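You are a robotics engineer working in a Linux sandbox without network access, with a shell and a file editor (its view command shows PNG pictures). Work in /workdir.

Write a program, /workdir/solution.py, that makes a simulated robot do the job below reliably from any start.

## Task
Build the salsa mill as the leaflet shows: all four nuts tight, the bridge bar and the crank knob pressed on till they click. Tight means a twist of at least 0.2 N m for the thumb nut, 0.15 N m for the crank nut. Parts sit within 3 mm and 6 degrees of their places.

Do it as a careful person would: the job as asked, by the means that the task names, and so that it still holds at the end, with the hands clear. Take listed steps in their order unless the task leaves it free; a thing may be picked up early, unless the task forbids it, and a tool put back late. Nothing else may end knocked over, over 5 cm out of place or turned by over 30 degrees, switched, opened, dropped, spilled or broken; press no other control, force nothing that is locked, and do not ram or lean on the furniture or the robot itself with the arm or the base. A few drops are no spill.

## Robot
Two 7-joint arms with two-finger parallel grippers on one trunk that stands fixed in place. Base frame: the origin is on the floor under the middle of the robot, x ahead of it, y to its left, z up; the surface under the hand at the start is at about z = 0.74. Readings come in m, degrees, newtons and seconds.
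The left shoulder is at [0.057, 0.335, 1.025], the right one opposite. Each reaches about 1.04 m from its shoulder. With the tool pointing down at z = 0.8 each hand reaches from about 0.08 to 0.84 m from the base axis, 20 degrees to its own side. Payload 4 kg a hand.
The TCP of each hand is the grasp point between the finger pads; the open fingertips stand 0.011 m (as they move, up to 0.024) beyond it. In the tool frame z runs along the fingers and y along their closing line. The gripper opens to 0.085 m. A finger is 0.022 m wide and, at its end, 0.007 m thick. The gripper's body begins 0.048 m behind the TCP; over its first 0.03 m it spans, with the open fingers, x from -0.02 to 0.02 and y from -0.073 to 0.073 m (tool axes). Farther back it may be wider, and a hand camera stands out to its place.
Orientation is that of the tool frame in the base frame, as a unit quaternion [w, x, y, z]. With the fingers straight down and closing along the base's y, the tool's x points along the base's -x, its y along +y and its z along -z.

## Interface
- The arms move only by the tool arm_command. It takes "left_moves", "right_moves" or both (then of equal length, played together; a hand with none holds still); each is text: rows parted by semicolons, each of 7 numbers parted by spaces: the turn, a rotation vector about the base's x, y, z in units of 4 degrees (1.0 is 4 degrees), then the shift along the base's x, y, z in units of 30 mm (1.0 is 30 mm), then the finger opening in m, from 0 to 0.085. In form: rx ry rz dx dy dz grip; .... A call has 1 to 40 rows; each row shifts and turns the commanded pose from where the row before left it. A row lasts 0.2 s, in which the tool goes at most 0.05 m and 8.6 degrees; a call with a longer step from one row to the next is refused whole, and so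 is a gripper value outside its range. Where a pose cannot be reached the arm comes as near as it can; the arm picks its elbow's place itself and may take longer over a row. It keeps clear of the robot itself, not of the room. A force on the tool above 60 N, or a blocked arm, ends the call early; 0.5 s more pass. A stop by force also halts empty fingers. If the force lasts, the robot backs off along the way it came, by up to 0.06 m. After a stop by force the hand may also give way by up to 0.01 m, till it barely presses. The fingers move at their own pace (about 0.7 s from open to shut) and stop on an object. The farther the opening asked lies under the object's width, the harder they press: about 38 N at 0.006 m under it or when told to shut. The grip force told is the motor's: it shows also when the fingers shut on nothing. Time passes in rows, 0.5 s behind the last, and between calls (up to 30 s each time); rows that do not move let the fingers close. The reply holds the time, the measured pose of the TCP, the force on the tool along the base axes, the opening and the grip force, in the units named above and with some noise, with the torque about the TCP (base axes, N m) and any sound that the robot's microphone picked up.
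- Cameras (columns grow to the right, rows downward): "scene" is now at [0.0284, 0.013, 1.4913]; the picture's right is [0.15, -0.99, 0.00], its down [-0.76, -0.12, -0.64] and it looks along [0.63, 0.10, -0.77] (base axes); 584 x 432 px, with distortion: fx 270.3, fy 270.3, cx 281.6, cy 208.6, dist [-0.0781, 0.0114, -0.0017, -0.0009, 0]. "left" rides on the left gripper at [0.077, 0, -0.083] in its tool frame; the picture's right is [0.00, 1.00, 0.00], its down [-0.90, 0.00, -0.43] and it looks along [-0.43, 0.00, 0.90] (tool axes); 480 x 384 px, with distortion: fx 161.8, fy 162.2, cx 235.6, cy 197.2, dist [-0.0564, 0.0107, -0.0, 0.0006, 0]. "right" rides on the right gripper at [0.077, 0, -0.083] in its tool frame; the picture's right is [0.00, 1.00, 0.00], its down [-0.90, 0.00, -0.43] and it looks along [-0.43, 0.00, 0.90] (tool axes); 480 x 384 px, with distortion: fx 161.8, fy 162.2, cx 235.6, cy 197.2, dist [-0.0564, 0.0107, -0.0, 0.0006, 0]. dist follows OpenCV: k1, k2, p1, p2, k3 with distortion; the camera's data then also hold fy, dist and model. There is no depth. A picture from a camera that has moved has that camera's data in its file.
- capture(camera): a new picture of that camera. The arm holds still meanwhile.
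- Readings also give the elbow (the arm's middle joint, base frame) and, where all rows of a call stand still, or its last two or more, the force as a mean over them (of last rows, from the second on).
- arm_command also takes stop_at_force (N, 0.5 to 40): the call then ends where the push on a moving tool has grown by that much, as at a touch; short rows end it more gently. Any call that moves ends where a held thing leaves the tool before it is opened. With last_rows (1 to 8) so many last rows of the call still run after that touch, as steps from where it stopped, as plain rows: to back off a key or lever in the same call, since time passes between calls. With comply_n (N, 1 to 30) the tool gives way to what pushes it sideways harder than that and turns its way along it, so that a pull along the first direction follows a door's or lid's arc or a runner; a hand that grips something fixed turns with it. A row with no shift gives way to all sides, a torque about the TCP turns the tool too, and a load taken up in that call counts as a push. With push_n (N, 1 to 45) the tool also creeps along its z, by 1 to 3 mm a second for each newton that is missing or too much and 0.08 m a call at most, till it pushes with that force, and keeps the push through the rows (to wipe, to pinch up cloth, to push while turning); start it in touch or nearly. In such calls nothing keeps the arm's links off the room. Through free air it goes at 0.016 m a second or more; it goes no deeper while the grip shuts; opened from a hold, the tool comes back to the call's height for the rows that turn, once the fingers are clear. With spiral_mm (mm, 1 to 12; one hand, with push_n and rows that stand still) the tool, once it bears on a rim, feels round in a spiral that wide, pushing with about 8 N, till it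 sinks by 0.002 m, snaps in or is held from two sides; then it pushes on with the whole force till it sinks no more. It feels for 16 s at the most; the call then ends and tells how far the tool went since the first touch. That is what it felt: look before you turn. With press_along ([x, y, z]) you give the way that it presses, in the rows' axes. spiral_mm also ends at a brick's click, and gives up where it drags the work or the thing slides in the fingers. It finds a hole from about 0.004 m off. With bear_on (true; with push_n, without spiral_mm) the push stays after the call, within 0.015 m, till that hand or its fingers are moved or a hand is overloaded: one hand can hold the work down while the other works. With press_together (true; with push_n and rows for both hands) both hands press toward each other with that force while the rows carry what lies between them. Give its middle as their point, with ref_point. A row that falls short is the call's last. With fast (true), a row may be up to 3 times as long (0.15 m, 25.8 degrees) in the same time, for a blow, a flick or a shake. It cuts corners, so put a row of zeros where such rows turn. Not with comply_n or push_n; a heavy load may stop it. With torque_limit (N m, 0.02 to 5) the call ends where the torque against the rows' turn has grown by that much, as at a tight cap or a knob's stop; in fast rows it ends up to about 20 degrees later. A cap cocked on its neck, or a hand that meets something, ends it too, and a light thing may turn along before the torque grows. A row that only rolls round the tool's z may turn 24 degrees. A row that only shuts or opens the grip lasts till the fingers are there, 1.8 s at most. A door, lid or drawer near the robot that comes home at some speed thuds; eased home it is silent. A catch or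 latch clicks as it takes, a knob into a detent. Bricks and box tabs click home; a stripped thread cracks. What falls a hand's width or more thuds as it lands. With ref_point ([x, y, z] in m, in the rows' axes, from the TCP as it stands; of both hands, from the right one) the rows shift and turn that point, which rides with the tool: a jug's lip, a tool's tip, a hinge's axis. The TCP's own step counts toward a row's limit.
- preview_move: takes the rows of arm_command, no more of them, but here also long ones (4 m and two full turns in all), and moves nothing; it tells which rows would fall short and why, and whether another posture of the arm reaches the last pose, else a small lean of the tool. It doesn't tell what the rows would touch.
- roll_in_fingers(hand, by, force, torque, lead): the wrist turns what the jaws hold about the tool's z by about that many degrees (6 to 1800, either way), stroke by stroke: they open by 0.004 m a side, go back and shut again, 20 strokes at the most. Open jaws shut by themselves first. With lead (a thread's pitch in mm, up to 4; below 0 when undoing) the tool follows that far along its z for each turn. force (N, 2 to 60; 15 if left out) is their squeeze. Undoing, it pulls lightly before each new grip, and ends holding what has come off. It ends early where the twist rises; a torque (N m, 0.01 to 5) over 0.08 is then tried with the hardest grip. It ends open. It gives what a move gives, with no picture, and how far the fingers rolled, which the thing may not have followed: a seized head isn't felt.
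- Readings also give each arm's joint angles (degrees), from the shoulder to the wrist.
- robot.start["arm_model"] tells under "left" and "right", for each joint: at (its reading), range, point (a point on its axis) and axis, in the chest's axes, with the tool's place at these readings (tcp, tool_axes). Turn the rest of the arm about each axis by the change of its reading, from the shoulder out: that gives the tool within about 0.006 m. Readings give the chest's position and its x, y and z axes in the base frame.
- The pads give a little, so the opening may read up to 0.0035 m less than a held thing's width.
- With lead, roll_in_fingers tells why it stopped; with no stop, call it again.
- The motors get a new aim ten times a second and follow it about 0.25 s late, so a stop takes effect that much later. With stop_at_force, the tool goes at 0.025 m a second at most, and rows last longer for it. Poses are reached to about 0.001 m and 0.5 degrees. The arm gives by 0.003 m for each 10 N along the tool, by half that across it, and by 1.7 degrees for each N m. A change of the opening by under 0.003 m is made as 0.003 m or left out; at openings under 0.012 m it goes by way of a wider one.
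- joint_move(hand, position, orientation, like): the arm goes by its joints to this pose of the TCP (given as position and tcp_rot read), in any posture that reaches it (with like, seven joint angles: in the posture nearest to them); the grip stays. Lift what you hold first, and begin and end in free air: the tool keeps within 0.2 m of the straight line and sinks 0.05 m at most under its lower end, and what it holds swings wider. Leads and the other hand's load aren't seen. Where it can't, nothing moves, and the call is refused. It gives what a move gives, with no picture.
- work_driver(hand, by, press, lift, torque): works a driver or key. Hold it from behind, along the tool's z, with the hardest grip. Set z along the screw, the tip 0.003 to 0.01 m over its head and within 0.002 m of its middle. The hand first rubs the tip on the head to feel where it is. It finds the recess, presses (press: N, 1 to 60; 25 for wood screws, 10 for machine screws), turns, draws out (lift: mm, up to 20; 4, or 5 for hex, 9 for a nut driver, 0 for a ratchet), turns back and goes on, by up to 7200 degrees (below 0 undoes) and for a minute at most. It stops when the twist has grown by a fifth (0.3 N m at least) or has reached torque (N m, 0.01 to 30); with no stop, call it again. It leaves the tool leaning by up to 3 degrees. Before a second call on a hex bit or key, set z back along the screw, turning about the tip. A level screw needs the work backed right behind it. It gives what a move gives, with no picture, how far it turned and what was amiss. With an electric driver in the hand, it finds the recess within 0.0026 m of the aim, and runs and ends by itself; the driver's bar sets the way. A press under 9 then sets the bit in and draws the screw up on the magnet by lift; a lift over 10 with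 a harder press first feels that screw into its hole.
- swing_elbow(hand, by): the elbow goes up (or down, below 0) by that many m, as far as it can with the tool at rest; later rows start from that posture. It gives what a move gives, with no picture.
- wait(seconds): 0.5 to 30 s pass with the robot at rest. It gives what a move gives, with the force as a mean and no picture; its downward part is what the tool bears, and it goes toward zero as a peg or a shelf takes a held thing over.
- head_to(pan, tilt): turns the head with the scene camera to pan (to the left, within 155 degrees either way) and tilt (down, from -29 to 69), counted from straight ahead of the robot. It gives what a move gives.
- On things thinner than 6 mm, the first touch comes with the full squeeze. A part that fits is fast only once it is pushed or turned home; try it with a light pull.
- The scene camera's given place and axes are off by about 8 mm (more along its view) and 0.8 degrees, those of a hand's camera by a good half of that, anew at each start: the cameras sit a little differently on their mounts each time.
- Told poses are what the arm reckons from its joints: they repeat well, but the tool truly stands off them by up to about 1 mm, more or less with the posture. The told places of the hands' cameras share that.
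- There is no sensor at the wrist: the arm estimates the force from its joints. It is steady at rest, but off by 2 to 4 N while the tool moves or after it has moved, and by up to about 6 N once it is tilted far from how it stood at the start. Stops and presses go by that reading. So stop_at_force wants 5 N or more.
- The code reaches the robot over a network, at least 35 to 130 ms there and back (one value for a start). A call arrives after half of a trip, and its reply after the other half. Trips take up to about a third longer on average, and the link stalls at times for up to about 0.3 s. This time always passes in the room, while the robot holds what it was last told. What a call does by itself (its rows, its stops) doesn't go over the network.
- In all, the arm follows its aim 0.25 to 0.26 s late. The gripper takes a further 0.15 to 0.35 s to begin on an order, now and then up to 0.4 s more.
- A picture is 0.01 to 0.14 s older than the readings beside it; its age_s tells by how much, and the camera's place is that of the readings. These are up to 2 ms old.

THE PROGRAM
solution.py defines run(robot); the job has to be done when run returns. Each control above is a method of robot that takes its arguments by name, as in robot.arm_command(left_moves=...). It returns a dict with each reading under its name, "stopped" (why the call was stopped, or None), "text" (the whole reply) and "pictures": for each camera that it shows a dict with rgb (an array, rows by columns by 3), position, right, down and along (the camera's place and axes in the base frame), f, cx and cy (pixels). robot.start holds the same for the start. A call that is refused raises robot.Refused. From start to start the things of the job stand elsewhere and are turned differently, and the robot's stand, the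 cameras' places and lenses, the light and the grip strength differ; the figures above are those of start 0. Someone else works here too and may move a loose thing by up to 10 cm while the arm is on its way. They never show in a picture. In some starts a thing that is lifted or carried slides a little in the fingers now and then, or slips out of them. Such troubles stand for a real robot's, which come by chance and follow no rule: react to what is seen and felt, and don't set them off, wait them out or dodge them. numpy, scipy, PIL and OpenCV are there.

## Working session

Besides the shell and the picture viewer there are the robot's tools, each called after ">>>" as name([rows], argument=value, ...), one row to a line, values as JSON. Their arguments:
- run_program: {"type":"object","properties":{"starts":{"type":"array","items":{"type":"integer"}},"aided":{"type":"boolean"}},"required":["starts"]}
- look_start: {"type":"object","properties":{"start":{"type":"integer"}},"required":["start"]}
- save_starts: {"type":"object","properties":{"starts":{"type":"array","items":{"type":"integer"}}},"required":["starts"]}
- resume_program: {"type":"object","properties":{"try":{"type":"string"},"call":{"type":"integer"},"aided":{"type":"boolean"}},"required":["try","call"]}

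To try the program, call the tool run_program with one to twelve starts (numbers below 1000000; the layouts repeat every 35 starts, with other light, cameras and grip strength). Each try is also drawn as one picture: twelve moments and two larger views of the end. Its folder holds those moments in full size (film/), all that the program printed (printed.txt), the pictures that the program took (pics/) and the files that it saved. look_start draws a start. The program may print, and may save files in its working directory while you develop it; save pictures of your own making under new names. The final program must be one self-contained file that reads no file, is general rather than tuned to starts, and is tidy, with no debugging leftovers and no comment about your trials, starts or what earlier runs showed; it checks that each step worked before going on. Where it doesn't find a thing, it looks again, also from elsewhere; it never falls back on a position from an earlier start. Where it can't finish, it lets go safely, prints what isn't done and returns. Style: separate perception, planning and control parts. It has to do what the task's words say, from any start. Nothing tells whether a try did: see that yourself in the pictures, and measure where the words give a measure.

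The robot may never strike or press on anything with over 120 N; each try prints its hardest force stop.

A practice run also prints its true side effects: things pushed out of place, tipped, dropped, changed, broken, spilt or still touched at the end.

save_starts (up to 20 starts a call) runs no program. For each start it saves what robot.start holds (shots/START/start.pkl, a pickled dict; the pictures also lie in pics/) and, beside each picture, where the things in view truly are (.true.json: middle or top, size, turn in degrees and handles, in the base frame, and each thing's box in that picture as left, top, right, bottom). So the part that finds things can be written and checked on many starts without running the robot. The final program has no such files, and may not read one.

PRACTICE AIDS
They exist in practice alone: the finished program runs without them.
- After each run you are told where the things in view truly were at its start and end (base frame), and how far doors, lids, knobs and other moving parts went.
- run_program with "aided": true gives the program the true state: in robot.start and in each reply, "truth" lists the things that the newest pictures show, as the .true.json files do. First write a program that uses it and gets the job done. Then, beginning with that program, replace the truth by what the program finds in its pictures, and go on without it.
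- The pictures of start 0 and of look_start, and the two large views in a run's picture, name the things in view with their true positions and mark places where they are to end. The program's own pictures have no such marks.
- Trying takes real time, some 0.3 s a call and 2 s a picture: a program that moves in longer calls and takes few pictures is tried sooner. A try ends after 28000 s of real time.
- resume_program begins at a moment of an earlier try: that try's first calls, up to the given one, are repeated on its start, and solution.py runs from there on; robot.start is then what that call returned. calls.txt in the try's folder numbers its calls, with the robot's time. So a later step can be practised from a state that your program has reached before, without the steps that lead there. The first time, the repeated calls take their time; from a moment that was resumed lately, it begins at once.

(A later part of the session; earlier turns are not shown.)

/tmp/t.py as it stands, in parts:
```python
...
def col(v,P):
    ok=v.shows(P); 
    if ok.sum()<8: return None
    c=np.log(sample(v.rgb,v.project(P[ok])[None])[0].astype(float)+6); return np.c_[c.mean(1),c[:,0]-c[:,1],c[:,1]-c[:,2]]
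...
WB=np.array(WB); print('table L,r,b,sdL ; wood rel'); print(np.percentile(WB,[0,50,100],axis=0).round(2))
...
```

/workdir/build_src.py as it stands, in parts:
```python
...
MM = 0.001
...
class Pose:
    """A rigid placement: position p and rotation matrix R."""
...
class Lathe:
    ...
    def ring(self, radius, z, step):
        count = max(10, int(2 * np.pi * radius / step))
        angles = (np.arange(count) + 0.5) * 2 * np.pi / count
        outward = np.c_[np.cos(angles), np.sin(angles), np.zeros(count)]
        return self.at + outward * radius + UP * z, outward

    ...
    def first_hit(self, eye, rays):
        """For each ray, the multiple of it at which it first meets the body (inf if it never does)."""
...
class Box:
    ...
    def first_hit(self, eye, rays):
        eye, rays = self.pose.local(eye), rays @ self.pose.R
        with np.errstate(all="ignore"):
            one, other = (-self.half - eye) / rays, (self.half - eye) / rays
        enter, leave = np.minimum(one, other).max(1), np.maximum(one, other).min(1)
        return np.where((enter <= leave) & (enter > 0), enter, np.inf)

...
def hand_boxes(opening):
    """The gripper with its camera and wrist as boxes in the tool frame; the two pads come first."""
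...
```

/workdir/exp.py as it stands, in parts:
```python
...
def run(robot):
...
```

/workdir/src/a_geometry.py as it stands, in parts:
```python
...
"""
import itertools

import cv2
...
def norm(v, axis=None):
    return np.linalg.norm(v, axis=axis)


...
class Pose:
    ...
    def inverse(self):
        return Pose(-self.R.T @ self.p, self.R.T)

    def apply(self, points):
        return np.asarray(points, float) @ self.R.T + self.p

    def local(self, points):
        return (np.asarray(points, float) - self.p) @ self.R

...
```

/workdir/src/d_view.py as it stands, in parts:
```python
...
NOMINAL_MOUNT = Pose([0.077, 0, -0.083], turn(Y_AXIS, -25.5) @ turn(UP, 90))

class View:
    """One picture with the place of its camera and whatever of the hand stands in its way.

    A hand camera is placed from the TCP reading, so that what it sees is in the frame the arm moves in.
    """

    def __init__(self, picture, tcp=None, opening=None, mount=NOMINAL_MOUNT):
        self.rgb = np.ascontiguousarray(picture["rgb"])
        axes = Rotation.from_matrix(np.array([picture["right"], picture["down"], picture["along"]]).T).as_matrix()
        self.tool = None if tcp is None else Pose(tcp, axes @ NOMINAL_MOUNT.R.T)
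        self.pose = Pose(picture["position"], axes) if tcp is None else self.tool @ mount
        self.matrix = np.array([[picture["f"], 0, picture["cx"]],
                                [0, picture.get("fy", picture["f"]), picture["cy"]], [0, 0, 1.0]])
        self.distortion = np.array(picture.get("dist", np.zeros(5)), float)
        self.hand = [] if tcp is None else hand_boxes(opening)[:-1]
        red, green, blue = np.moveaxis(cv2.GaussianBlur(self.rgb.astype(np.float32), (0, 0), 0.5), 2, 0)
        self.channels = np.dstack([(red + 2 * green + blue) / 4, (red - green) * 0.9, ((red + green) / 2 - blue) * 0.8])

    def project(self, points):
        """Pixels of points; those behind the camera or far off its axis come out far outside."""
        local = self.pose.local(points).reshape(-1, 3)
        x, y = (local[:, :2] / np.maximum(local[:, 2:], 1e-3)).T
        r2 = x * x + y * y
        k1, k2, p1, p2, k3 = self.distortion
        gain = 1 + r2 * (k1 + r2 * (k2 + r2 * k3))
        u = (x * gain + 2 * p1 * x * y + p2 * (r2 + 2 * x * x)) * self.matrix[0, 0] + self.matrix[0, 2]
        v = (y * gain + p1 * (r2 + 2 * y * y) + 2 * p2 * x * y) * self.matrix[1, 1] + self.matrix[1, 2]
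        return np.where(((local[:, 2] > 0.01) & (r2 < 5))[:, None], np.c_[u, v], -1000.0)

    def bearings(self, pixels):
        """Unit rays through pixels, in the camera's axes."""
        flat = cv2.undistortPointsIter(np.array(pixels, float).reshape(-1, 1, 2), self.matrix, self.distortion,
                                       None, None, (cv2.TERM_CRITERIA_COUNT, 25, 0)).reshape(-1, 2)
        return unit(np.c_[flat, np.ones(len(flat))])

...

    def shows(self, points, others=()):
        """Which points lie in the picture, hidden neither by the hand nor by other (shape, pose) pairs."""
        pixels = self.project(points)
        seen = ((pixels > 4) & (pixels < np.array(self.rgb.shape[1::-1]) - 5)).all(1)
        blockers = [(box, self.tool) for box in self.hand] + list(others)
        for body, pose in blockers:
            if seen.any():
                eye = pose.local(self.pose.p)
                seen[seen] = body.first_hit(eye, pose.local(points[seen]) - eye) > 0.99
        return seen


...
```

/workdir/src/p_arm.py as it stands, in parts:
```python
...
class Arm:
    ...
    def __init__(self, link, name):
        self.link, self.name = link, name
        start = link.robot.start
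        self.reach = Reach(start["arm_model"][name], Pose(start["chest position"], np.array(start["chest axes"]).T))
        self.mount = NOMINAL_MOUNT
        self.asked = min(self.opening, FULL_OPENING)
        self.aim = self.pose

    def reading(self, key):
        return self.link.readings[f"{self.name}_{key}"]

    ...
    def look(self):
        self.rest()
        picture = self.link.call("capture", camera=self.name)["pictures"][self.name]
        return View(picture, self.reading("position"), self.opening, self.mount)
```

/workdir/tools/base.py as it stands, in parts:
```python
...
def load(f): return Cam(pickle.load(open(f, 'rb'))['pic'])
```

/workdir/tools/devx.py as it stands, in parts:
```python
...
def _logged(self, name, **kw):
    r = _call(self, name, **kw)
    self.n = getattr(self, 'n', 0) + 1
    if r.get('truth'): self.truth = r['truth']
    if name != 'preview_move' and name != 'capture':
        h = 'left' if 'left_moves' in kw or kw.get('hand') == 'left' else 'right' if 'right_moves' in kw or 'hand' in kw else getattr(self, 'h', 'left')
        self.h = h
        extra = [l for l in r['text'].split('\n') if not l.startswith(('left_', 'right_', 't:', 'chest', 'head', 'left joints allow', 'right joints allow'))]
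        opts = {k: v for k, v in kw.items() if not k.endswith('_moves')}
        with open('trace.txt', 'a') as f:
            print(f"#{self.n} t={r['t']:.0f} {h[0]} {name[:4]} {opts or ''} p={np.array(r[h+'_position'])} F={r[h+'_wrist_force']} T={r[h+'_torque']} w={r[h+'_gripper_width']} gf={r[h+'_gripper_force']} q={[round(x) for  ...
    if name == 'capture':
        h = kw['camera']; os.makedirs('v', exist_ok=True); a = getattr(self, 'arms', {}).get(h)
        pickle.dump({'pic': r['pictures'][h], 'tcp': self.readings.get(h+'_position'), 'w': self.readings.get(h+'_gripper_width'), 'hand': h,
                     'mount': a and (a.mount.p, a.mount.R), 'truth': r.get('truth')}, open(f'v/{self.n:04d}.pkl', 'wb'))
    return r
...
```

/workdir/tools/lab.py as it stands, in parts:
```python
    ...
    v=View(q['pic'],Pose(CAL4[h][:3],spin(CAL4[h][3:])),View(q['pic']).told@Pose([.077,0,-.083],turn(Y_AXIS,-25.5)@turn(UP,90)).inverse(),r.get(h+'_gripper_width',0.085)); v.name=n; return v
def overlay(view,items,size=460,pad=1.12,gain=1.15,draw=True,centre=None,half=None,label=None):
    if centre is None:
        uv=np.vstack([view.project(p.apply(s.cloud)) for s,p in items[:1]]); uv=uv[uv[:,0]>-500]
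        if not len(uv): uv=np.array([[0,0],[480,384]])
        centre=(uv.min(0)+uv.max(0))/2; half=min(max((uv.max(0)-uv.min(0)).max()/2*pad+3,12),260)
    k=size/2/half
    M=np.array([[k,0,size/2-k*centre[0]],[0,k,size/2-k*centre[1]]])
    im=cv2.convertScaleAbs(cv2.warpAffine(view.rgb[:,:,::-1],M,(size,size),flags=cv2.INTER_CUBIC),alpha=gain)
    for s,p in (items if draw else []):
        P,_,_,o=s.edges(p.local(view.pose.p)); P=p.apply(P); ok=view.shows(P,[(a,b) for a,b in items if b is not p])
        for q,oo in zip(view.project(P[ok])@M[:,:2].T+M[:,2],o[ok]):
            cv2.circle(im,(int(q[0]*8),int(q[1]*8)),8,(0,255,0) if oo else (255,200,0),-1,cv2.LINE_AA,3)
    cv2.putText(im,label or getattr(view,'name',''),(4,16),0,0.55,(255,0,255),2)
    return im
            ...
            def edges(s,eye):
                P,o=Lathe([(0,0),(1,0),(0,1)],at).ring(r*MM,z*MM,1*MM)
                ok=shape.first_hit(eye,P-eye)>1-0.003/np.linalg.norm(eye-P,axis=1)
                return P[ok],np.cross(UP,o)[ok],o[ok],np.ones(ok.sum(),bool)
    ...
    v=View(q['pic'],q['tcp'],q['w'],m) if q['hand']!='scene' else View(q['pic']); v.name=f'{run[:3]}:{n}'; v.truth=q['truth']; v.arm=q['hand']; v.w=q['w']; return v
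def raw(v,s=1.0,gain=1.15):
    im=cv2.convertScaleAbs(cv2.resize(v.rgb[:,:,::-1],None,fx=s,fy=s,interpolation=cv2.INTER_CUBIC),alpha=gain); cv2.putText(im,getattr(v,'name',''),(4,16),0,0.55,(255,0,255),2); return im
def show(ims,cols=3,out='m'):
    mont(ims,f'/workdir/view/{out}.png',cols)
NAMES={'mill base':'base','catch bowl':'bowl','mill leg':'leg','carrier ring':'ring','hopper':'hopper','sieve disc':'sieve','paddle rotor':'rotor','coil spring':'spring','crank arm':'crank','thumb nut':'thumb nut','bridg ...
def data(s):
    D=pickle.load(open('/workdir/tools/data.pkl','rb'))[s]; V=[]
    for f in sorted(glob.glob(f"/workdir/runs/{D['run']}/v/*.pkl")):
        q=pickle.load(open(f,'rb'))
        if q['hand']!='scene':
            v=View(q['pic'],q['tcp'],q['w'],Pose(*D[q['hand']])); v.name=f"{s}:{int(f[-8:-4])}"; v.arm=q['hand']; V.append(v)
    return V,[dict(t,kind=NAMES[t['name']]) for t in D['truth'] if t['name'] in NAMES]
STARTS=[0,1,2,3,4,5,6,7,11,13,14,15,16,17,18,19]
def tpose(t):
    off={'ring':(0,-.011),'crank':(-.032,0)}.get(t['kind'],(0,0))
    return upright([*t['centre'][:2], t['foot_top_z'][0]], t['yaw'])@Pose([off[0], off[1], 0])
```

View /workdir/view/leaflet.png

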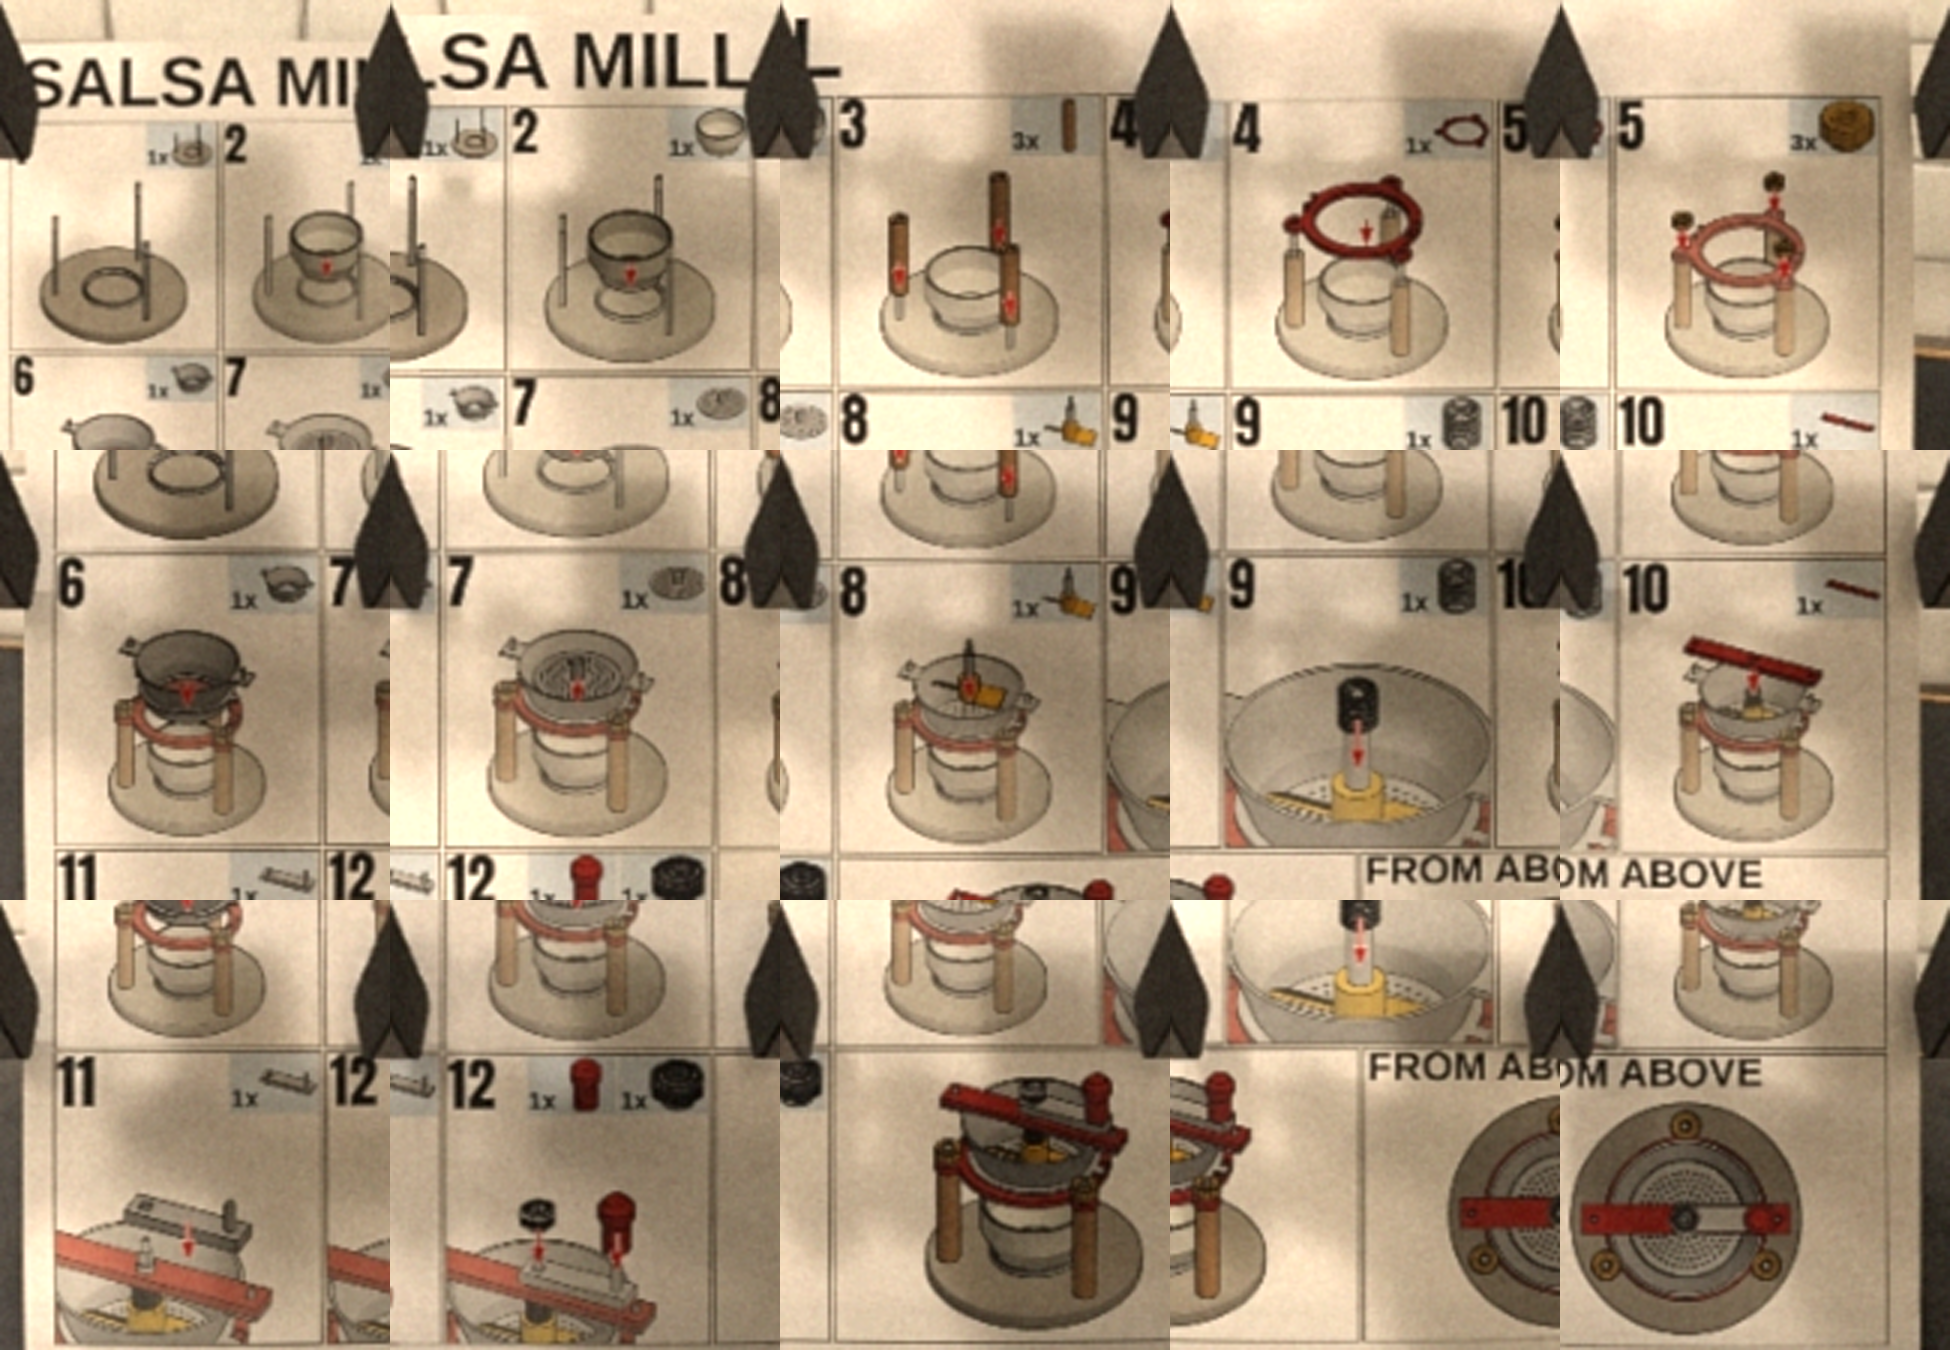

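View /workdir/view/m.png

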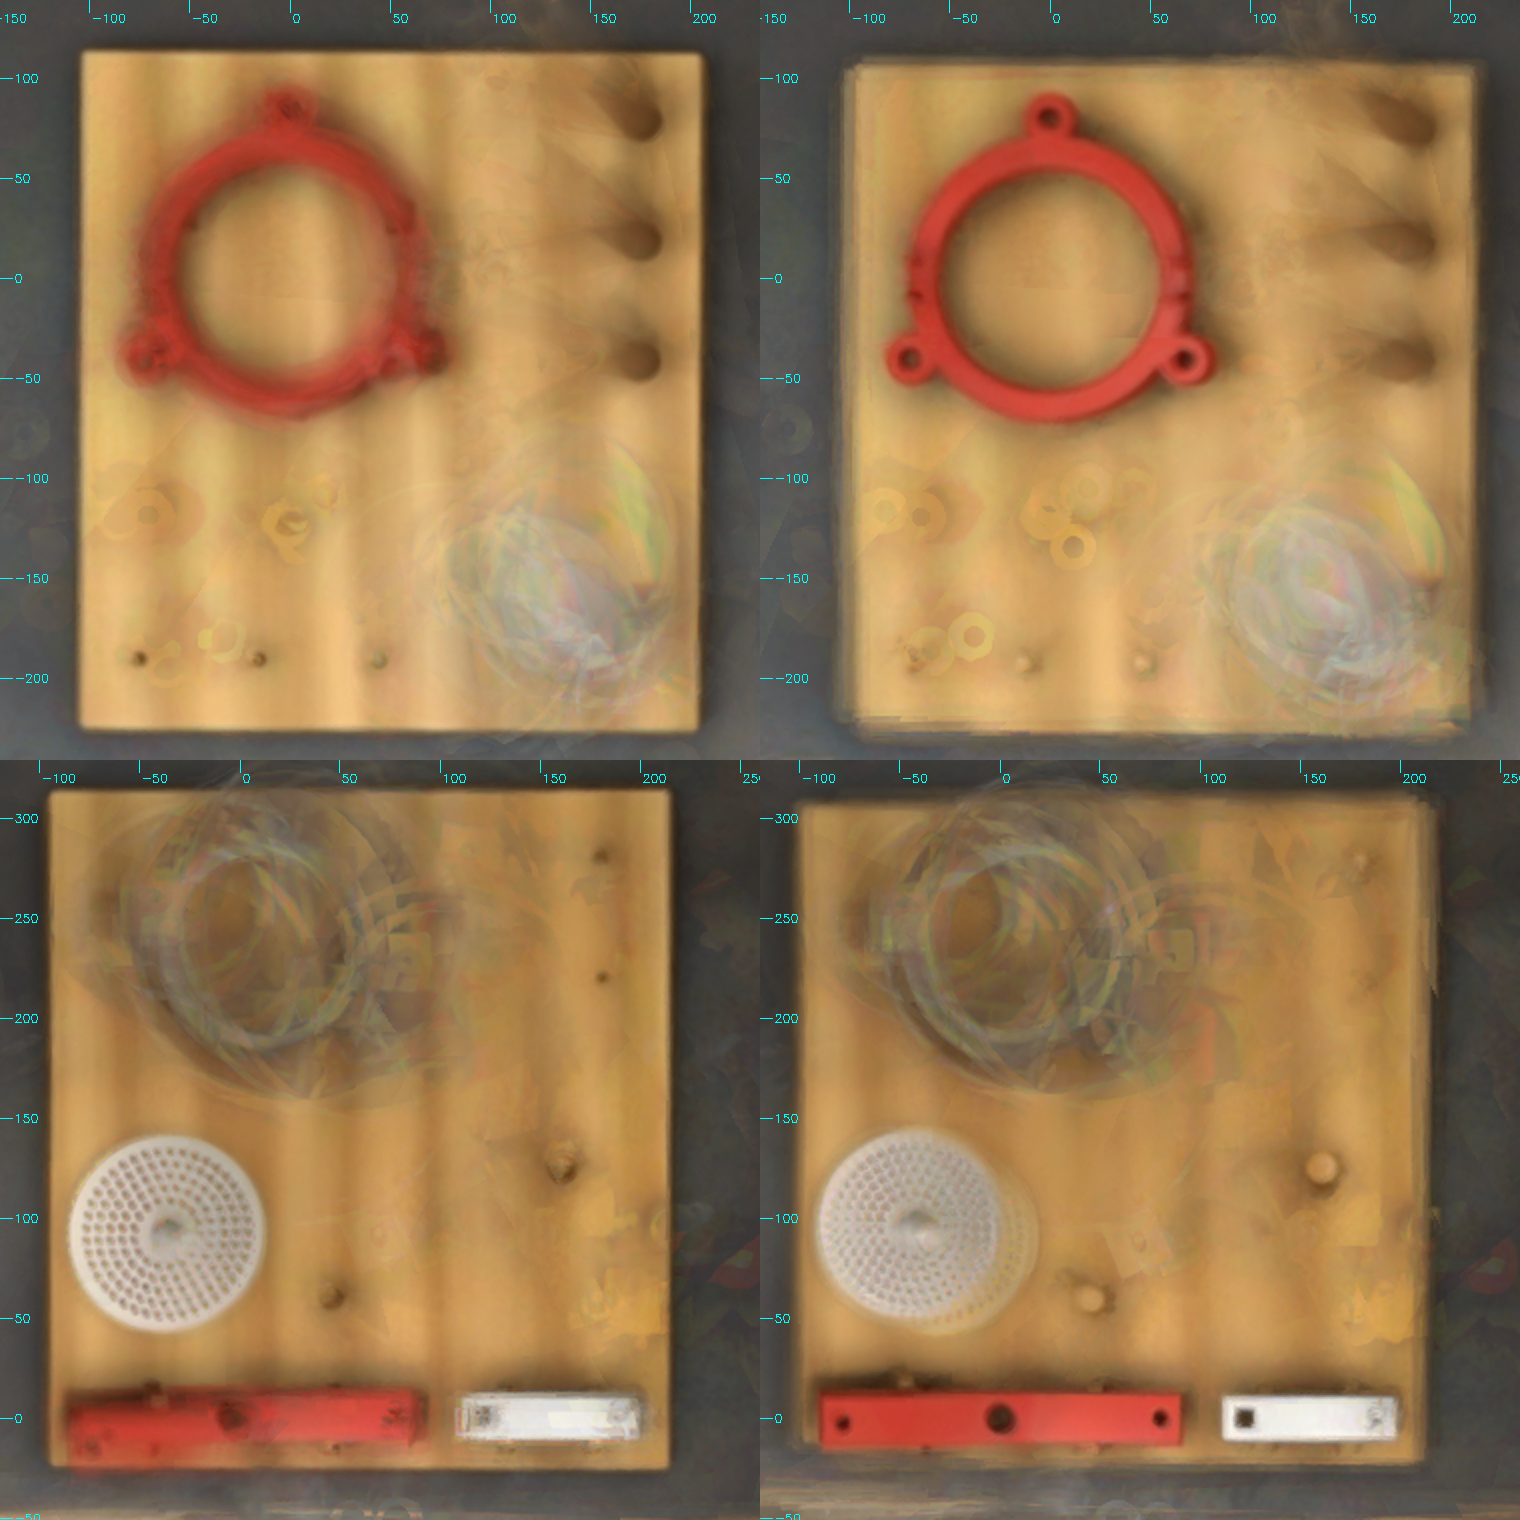

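```bash
cd /workdir && ls view; ls /tmp/*.py; cat /tmp/t.py | head -60; cat tools/mont.py; python3 - <<'E'
import sys; sys.path.insert(0,'/workdir/tools')
from lab import *
V,T=data(0)
print(len(V)); 
for t in T: print({k:v for k,v in t.items() if k in('kind','centre','size','yaw','tilt','foot_top_z')})
E
```

```text
leaflet.png
m.png
/tmp/t.py
/tmp/t2.py
import sys; sys.path.insert(0,'/workdir/tools')
from lab import *
from collections import defaultdict
S=defaultdict(list); WB=[]
def col(v,P):
    ok=v.shows(P); 
    if ok.sum()<8: return None
    c=np.log(sample(v.rgb,v.project(P[ok])[None])[0].astype(float)+6); return np.c_[c.mean(1),c[:,0]-c[:,1],c[:,1]-c[:,2]]
for s in STARTS:
    V,T=data(s); ring=tpose([t for t in T if t['kind']=='ring'][0])
    g=np.array([[x,y,0] for x in np.arange(-.04,.041,.01) for y in np.arange(-.03,.031,.01)])
    ref={}
    for h in ('left','right'):
        tb=[];wd=[]
        for v in V:
            if v.arm!=h: continue
            c=np.log(v.rgb[20:230,20:460].reshape(-1,3)[::7].astype(float)+6); c=np.c_[c.mean(1),c[:,0]-c[:,1],c[:,1]-c[:,2]]
            d=c[(c[:,0]<4.45)&(c[:,0]>3.6)&(np.abs(c[:,1])<.25)]; w=c[(c[:,2]>.45)&(c[:,1]<.55)&(c[:,0]>4.4)]
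            if len(d)>1500: tb.append(np.median(d,0))
            if len(w)>1500: wd.append(np.median(w,0))
        ref[h]=np.median(tb,0); WB.append(np.r_[ref[h],np.std(tb,0)[0],np.median(wd,0)-ref[h],np.std(wd,0)[0]])
    for t in T:
        if t['tilt']>3: continue
        P=tpose(t); sh=SHAPES[t['kind']]
        for v in sorted(V,key=lambda v:norm(v.pose.p-P.p))[:5]:
            eye=P.local(v.pose.p); c=sh.cloud[::max(1,len(sh.cloud)//300)]
            if t['kind']=='rotor': c=c[c[:,2]<.03]
            c=c[sh.first_hit(eye,c-eye)>0.995]; c=col(v,P.apply(c))
            if c is not None: S[t['kind']+('/b' if t['foot_top_z'][0]>.745 else '/t')].append(np.median(c,0)-ref[v.arm])
WB=np.array(WB); print('table L,r,b,sdL ; wood rel'); print(np.percentile(WB,[0,50,100],axis=0).round(2))
for k,c in sorted(S.items()): print(f'{k:12s}',len(c),*[np.percentile(np.array(c)[:,i],[3,50,97]).round(2) for i in range(3)])
import sys, cv2, numpy as np
def mont(files, out, cols=2, scale=1.0, crop=None, labels=True):
    ims=[]
    for f in files:
        im=cv2.imread(f) if isinstance(f,str) else f
        if crop: im=im[crop[1]:crop[3],crop[0]:crop[2]]
        im=cv2.resize(im,None,fx=scale,fy=scale,interpolation=cv2.INTER_CUBIC)
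        if labels and isinstance(f,str): cv2.putText(im,f[-34:],(4,14),0,0.45,(0,255,255),1)
        ims.append(im)
    h=max(i.shape[0] for i in ims); w=max(i.shape[1] for i in ims)
    rows=(len(ims)+cols-1)//cols
    M=np.zeros((rows*h,cols*w,3),np.uint8)
    for k,i in enumerate(ims):
        M[k//cols*h:k//cols*h+i.shape[0],k%cols*w:k%cols*w+i.shape[1]]=i
    cv2.imwrite(out,M)
if __name__=='__main__':
    import argparse
    a=argparse.ArgumentParser(); a.add_argument('out'); a.add_argument('files',nargs='+'); a.add_argument('-c',type=int,default=2); a.add_argument('-s',type=float,default=1); a.add_argument('--crop',type=int,nargs=4)
    a=a.parse_args(); mont(a.files,a.out,a.c,a.s,a.crop)
22
{'centre': [0.659, 0.15, 0.814], 'size': [0.2, 0.2, 0.148], 'yaw': -81.0, 'tilt': 0, 'foot_top_z': [0.74, 0.888], 'kind': 'base'}
{'centre': [0.498, 0.407, 0.781], 'size': [0.1, 0.1, 0.058], 'yaw': 179.0, 'tilt': 0, 'foot_top_z': [0.752, 0.81], 'kind': 'bowl'}
{'centre': [0.73, 0.315, 0.802], 'size': [0.022, 0.022, 0.1], 'yaw': -90.0, 'tilt': 0, 'foot_top_z': [0.752, 0.852], 'kind': 'leg'}
{'centre': [0.67, 0.315, 0.802], 'size': [0.022, 0.022, 0.1], 'yaw': -90.0, 'tilt': 0, 'foot_top_z': [0.752, 0.852], 'kind': 'leg'}
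{'centre': [0.61, 0.315, 0.802], 'size': [0.022, 0.022, 0.1], 'yaw': -90.0, 'tilt': 0, 'foot_top_z': [0.752, 0.852], 'kind': 'leg'}
{'centre': [0.662, 0.49, 0.772], 'size': [0.165, 0.163, 0.016], 'yaw': -90.0, 'tilt': 0, 'foot_top_z': [0.764, 0.78], 'kind': 'ring'}
{'centre': [0.722, -0.131, 0.789], 'size': [0.18, 0.134, 0.074], 'yaw': -93.0, 'tilt': 0, 'foot_top_z': [0.752, 0.826], 'kind': 'hopper'}
{'centre': [0.693, -0.391, 0.753], 'size': [0.099, 0.099, 0.026], 'yaw': 162.0, 'tilt': 0, 'foot_top_z': [0.74, 0.766], 'kind': 'sieve'}
{'centre': [0.522, -0.32, 0.759], 'size': [0.09, 0.026, 0.086], 'yaw': -166.0, 'tilt': 80, 'foot_top_z': [0.739, 0.78], 'kind': 'rotor'}
{'centre': [0.513, 0.039, 0.751], 'size': [0.02, 0.02, 0.022], 'yaw': -46.0, 'tilt': 0, 'foot_top_z': [0.74, 0.762], 'kind': 'spring'}
{'centre': [0.477, -0.261, 0.78], 'size': [0.086, 0.022, 0.032], 'yaw': -93.0, 'tilt': 0, 'foot_top_z': [0.764, 0.796], 'kind': 'crank'}
{'centre': [0.511, 0.629, 0.748], 'size': [0.026, 0.026, 0.016], 'yaw': -29.0, 'tilt': 0, 'foot_top_z': [0.74, 0.756], 'kind': 'thumb nut'}
{'centre': [0.755, 0.372, 0.76], 'size': [0.026, 0.026, 0.016], 'yaw': 117.0, 'tilt': 0, 'foot_top_z': [0.752, 0.768], 'kind': 'thumb nut'}
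{'centre': [0.455, 0.249, 0.748], 'size': [0.026, 0.026, 0.016], 'yaw': 69.0, 'tilt': 0, 'foot_top_z': [0.74, 0.756], 'kind': 'thumb nut'}
{'centre': [0.486, -0.107, 0.768], 'size': [0.18, 0.026, 0.008], 'yaw': -93.0, 'tilt': 0, 'foot_top_z': [0.764, 0.772], 'kind': 'bar'}
{'centre': [0.594, -0.14, 0.76], 'size': [0.028, 0.028, 0.016], 'yaw': -38.0, 'tilt': 0, 'foot_top_z': [0.752, 0.768], 'kind': 'crank nut'}
{'centre': [0.62, -0.267, 0.765], 'size': [0.028, 0.028, 0.044], 'yaw': -154.0, 'tilt': 84, 'foot_top_z': [0.743, 0.786], 'kind': 'knob'}
```

```bash
cd /workdir && python3 - <<'E'
import re
s=open('src/d_view.py').read()
s=s.replace('''        self.hand = [] if tcp is None else hand_boxes(opening)[:-1]
''','''        self.opening = opening
''')
s=s.replace('''    def shows(self, points, others=()):
        """Which points lie in the picture, hidden neither by the hand nor by other (shape, pose) pairs."""
        pixels = self.project(points)
        seen = ((pixels > 4) & (pixels < np.array(self.rgb.shape[1::-1]) - 5)).all(1)
        blockers = [(box, self.tool) for box in self.hand] + list(others)
        for body, pose in blockers:
            if seen.any():
                eye = pose.local(self.pose.p)
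                seen[seen] = body.first_hit(eye, pose.local(points[seen]) - eye) > 0.99
        return seen
''','''    @functools.cached_property
    def free_range(self):
        """Per pixel, how far the camera sees before the hand is in the way; 0 along the picture's border."""
        rows, columns = self.rgb.shape[:2]
        grid = np.stack(np.meshgrid(np.arange(1, columns, 3), np.arange(1, rows, 3)), axis=-1)
        camera = self.tool.inverse() @ self.pose
        rays = self.bearings(grid) @ camera.R.T
        ranges = np.min([box.first_hit(camera.p, rays) for box in hand_boxes(self.opening)[:-1]], axis=0)
        ranges = np.minimum(ranges, 9).reshape(grid.shape[:2]).astype(np.float32)
        ranges = cv2.erode(cv2.resize(ranges, (columns, rows), interpolation=cv2.INTER_NEAREST), np.ones((3, 3)))
        return np.pad(ranges[5:-5, 5:-5], 5).astype(np.float16)

    def shows(self, points, others=()):
        """Which points lie in the picture, hidden neither by the hand nor by other (shape, pose) pairs."""
        columns, rows = np.clip(self.project(points) + 0.5, 0, np.array(self.rgb.shape[1::-1]) - 1).astype(int).T
        seen = self.free_range[rows, columns] > 0.99 * norm(points - self.pose.p, axis=1)
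        for shape, pose in others:
            if seen.any():
                eye = pose.local(self.pose.p)
                seen[seen] = shape.first_hit(eye, pose.local(points[seen]) - eye) > 0.99
        return seen
''')
open('src/d_view.py','w').write(s)
s=open('src/a_geometry.py').read()
s=s.replace('import itertools\n','import functools\nimport itertools\n')
open('src/a_geometry.py','w').write(s)
s=open('/tmp/t.py').read()
a=s.index("    ref={}"); b=s.index("    for t in T:")
s=s[:a]+'''    ref={}
    board=ring.apply(g)*[1,1,0]+[0,0,.752]
    for h in ('left','right'):
        C=[]
        for v in V:
            if v.arm!=h: continue
            c=np.log(v.rgb[20:230,20:460].reshape(-1,3)[::7].astype(float)+6); C.append(np.c_[c.mean(1),c[:,0]-c[:,1],c[:,1]-c[:,2]])
        A=np.vstack(C); lo,hi=np.percentile(A[:,0],[5,40]); ref[h]=np.median(A[(A[:,0]>lo)&(A[:,0]<hi)],0)
        wd=[np.median(c,0) for c in (col(v,board) for v in V if v.arm==h) if c is not None]
        WB.append(np.r_[ref[h],np.median(wd,0)-ref[h] if wd else np.zeros(3)*np.nan,np.std(wd,0)[0] if wd else np.nan])
'''+s[b:]
s=s.replace("np.percentile(WB,[0,50,100],axis=0)","np.nanpercentile(WB,[0,10,50,90,100],axis=0)")
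open('/tmp/t.py','w').write(s)
E
time python3 /tmp/t.py
```

```text
table L,r,b,sdL ; wood rel
[[ 3.9  -0.06  0.    0.65  0.19  0.31  0.01]
 [ 3.98  0.    0.02  0.68  0.21  0.38  0.03]
 [ 4.08  0.04  0.06  0.73  0.23  0.41  0.08]
 [ 4.19  0.09  0.12  0.79  0.25  0.44  0.24]
 [ 4.33  0.1   0.16  0.83  0.25  0.46  0.32]]
bar/b        65 [-0.15  0.19  0.59] [0.52 0.93 1.12] [0.1  0.27 0.39]
base/t       80 [0.76 0.93 1.05] [-0.    0.01  0.03] [0.01 0.03 0.05]
bowl/b       52 [0.51 0.9  1.11] [-0.01  0.    0.08] [0.01 0.04 0.16]
bowl/t       5 [0.65 0.84 0.92] [-0.    0.01  0.01] [0.03 0.04 0.05]
crank nut/b  29 [-0.69 -0.4   0.22] [0.08 0.16 0.25] [0.06 0.21 0.41]
crank nut/t  20 [-0.74 -0.53 -0.39] [-0.02  0.    0.03] [-0.01  0.01  0.04]
crank/b      55 [0.44 0.76 1.18] [-0.03  0.02  0.16] [-0.05  0.03  0.24]
hopper/b     64 [0.11 0.38 0.64] [0.02 0.06 0.12] [0.03 0.08 0.17]
leg/b        183 [0.05 0.29 0.57] [0.24 0.28 0.33] [0.39 0.45 0.5 ]
ring/b       53 [0.05 0.23 0.39] [0.69 0.92 1.04] [0.21 0.31 0.38]
rotor/b      34 [-0.01  0.35  0.63] [0.23 0.26 0.29] [0.8  1.08 1.35]
rotor/t      12 [0.08 0.22 0.29] [0.23 0.25 0.26] [0.81 1.01 1.34]
sieve/b      50 [0.71 0.93 1.32] [-0.03 -0.    0.01] [-0.04  0.    0.04]
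sieve/t      23 [0.62 1.18 1.54] [-0.08 -0.01  0.  ] [-0.07 -0.02  0.04]
spring/b     18 [0.21 0.54 0.71] [0.03 0.07 0.13] [0.04 0.1  0.18]
spring/t     46 [-0.05  0.41  0.65] [-0.02 -0.    0.04] [-0.02  0.    0.04]
thumb nut/b  84 [-0.11  0.36  0.7 ] [0.17 0.27 0.33] [0.54 0.86 0.99]
thumb nut/t  67 [-0.38  0.28  0.77] [0.06 0.19 0.25] [0.39 0.72 0.86]
real	0m16.261s
user	0m14.819s
sys	0m0.568s
```

```bash
cd /workdir && python3 - <<'E'
s=open('src/d_view.py').read()
a=s.index('class View:'); b=s.index('    def project(self, points):')
s=s[:a]+'''class Camera:
    """What is learnt about a hand camera: where it sits on its tool, and how it shows the table's grey."""

    def __init__(self):
        self.mount, self.grey = NOMINAL_MOUNT, np.zeros(3, np.float32)


class View:
    """One picture of a hand camera. It is placed from the TCP reading, in the frame that the arm moves in."""

    def __init__(self, picture, camera, tcp, opening):
        self.rgb, self.camera, self.opening = np.ascontiguousarray(picture["rgb"]), camera, opening
        axes = Rotation.from_matrix(np.array([picture["right"], picture["down"], picture["along"]]).T).as_matrix()
        self.tool = Pose(tcp, axes @ NOMINAL_MOUNT.R.T)
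        self.matrix = np.array([[picture["f"], 0, picture["cx"]],
                                [0, picture.get("fy", picture["f"]), picture["cy"]], [0, 0, 1.0]])
        self.distortion = np.array(picture.get("dist", np.zeros(5)), float)

    @property
    def pose(self):
        return self.tool @ self.camera.mount

    @functools.cached_property
    def channels(self):
        """Brightness and two colour differences, for finding edges."""
        mixing = np.array([[0.25, 0.5, 0.25], [0.9, -0.9, 0], [0.4, 0.4, -0.8]])
        return cv2.transform(cv2.GaussianBlur(self.rgb.astype(np.float32), (0, 0), 0.5), mixing)

    def tones(self, colours):
        """Logarithmic brightness, redness and yellowness of an image, counted from the table's grey."""
        mixing = np.array([[1 / 3, 1 / 3, 1 / 3], [1, -1, 0], [0, 1, -1]])
        return cv2.transform(np.log(colours.astype(np.float32) + 6), mixing) - self.camera.grey

'''+s[b:]
open('src/d_view.py','w').write(s)

s=open('src/p_arm.py').read()
s=s.replace("self.mount = NOMINAL_MOUNT","self.camera = Camera()").replace('View(picture, self.reading("position"), self.opening, self.mount)','View(picture, self.camera, self.reading("position"), self.opening)')
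open('src/p_arm.py','w').write(s)

s=open('src/e_calibrate.py').read()
s+='''

def table_grey(views):
    """The tone of the table, which makes up most of the darker spots in pictures taken from above."""
    tones = np.vstack([(view.tones(view.rgb[20:230:3, 20:-20:3]) + view.camera.grey).reshape(-1, 3) for view in views])
    darkest, darker = np.percentile(tones[:, 0], [5, 40])
    return np.median(tones[(tones[:, 0] >= darkest) & (tones[:, 0] <= darker)], axis=0)
'''
open('src/e_calibrate.py','w').write(s)

s=open('tools/lab.py').read()
a=s.index("CAL4="); b=s.index("def overlay")
s=s[:a]+s[b:]
a=s.index("def LV("); b=s.index("def raw(")
s=s[:a]+'''def mkview(q,cam=None):
    if cam is None:
        cam=Camera()
        if q.get('mount'): cam.mount=Pose(*q['mount'])
        if q.get('grey') is not None: cam.grey=q['grey']
    v=View(q['pic'],cam,q['tcp'],q['w']); v.truth=q.get('truth'); v.arm=q['hand']; return v
def LV(run,n):
    v=mkview(pickle.load(open(glob.glob(f'/workdir/runs/{run}*/v/{n:04d}.pkl')[0],'rb'))); v.name=f'{run[:3]}:{n}'; return v
'''+s[b:]
a=s.index("def data("); b=s.index("STARTS=")
s=s[:a]+'''def data(s):
    D=pickle.load(open('/workdir/tools/data.pkl','rb'))[s]; V=[]; C={h:Camera() for h in ('left','right')}
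    for f in sorted(glob.glob(f"/workdir/runs/{D['run']}/v/*.pkl")):
        q=pickle.load(open(f,'rb'))
        if q['hand']!='scene':
            v=mkview(q,C[q['hand']]); v.name=f"{s}:{int(f[-8:-4])}"; V.append(v)
    for h in C: C[h].mount=Pose(*D[h]); C[h].grey=table_grey([v for v in V if v.arm==h])
    return V,[dict(t,kind=NAMES[t['name']]) for t in D['truth'] if t['name'] in NAMES]
def survey_only(V):
    return [v for h in ('left','right') for v in [v for v in V if v.arm==h][:-5]]
'''+s[b:]
open('tools/lab.py','w').write(s)
s=open('tools/devx.py').read()
s=s.replace("'mount': a and (a.mount.p, a.mount.R),","'mount': a and (a.camera.mount.p, a.camera.mount.R), 'grey': a and a.camera.grey,")
open('tools/devx.py','w').write(s)
E
cat > src/f_layers.py <<'E'


# ======================================================================================
# Perception: finding things
# ======================================================================================

class Layers:
    """Views projected onto level planes and merged, so that whatever lies in a plane shows sharply in it.

    Each cell holds a tone and the doubled direction of the edge through it, both as small integers.
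    """

    CELL = np.array([2, 2, 4]) * MM
    COARSE = 4
    TONE_SCALE, EDGE_SCALE = 60, 120

    def __init__(self, views, low, high):
        self.low = np.array(low, float)
        self.size = np.ceil((np.array(high) - self.low) / self.CELL / [self.COARSE, self.COARSE, 1]).astype(int)
        self.size *= [self.COARSE, self.COARSE, 1]
        self.strides = np.array([self.size[1], 1, self.size[0] * self.size[1]])
        sources = [(view, view.tones(cv2.GaussianBlur(view.rgb.astype(np.float32), (0, 0), 0.6))) for view in views]
        self.cells = np.concatenate([self.merge(sources, self.low[2] + level * self.CELL[2]).reshape(-1, 5)
                                     for level in range(self.size[2])])

    def merge(self, sources, z):
        coarse = self.COARSE
        ticks = [self.low[i] + (np.arange(0, self.size[i], coarse) + (coarse - 1) / 2) * self.CELL[i] for i in (0, 1)]
        grid = np.stack(np.meshgrid(*ticks, [z], indexing="ij"), axis=-1)[:, :, 0]
        total, weights = np.zeros((*self.size[:2], 5), np.float32), np.full((*self.size[:2], 1), 1e-3, np.float32)
        for view, tones in sources:
            eye = view.pose.p
            rows, columns = (np.flatnonzero(np.abs(ticks[i] - eye[i]) < 1.3 * (eye[2] - z)) for i in (0, 1))
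            if len(rows) < 3 or len(columns) < 3:
                continue
            points = grid[rows[0]:rows[-1] + 1, columns[0]:columns[-1] + 1]
            shown = view.shows(points.reshape(-1, 3)).reshape(points.shape[:2]).astype(np.uint8)
            weight = cv2.erode(shown, np.ones((3, 3))) * (0.3 / norm(points - eye, axis=2)) ** 5
            maps = np.dstack([view.project(points).reshape(*points.shape[:2], 2), weight]).astype(np.float32)
            maps = cv2.resize(maps, None, fx=coarse, fy=coarse)
            flat = cv2.remap(tones, np.ascontiguousarray(maps[..., :2]), None, cv2.INTER_LINEAR)
            by_x, by_y = cv2.Sobel(flat, -1, 0, 1, scale=1 / 8), cv2.Sobel(flat, -1, 1, 0, scale=1 / 8)
            xx, yy, xy = (cv2.transform(a * b, np.array([[1, 0.5, 0.5]])) for a, b in ((by_x, by_x), (by_y, by_y),
                                                                                      (by_x, by_y)))
            power = xx + yy + 0.07 ** 2
            window = np.s_[rows[0] * coarse:(rows[-1] + 1) * coarse, columns[0] * coarse:(columns[-1] + 1) * coarse]
            total[window] += np.dstack([flat, (xx - yy) / power, 2 * xy / power]) * maps[..., 2:]
            weights[window] += maps[..., 2:]
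        return np.clip(total / weights * np.float32([self.TONE_SCALE] * 3 + [self.EDGE_SCALE] * 2), -127, 127).astype(np.int8)
E
cat > /tmp/t.py <<'E'
import sys; sys.path.insert(0,'/workdir/tools')
from lab import *
import time
ims=[]
for s in (0,13):
    V,T=data(s); V=survey_only(V); t0=time.time()
    L=Layers(V,(.24,-.66,.74),(.96,.76,.76)); print(time.time()-t0,L.size)
    C=L.cells.reshape(L.size[2],L.size[0],L.size[1],5).astype(float)[3]
    t=C[...,:3]/60; g=t[...,0]-(t[...,1]-t[...,2])/3; rgb=np.exp(np.dstack([g-t[...,2],g,g+t[...,1]])+4.15)-6
    ims+=[np.clip(rgb*1.1,0,255).astype(np.uint8)[::-1,::-1]]
    e=np.hypot(C[...,3],C[...,4]); ims+=[cv2.cvtColor(np.dstack([(np.degrees(np.arctan2(C[...,4],C[...,3]))%360/2),e*0+160,np.clip(e*2.2,0,255)]).astype(np.uint8),cv2.COLOR_HSV2BGR)[::-1,::-1]]
show([cv2.resize(i,None,fx=1.3,fy=1.3,interpolation=cv2.INTER_CUBIC) for i in ims],2)
E
rm -f view/m.png; python3 /tmp/t.py
```

```text
1.3158066272735596 [360 712   6]
0.9989931583404541 [360 712   6]
```

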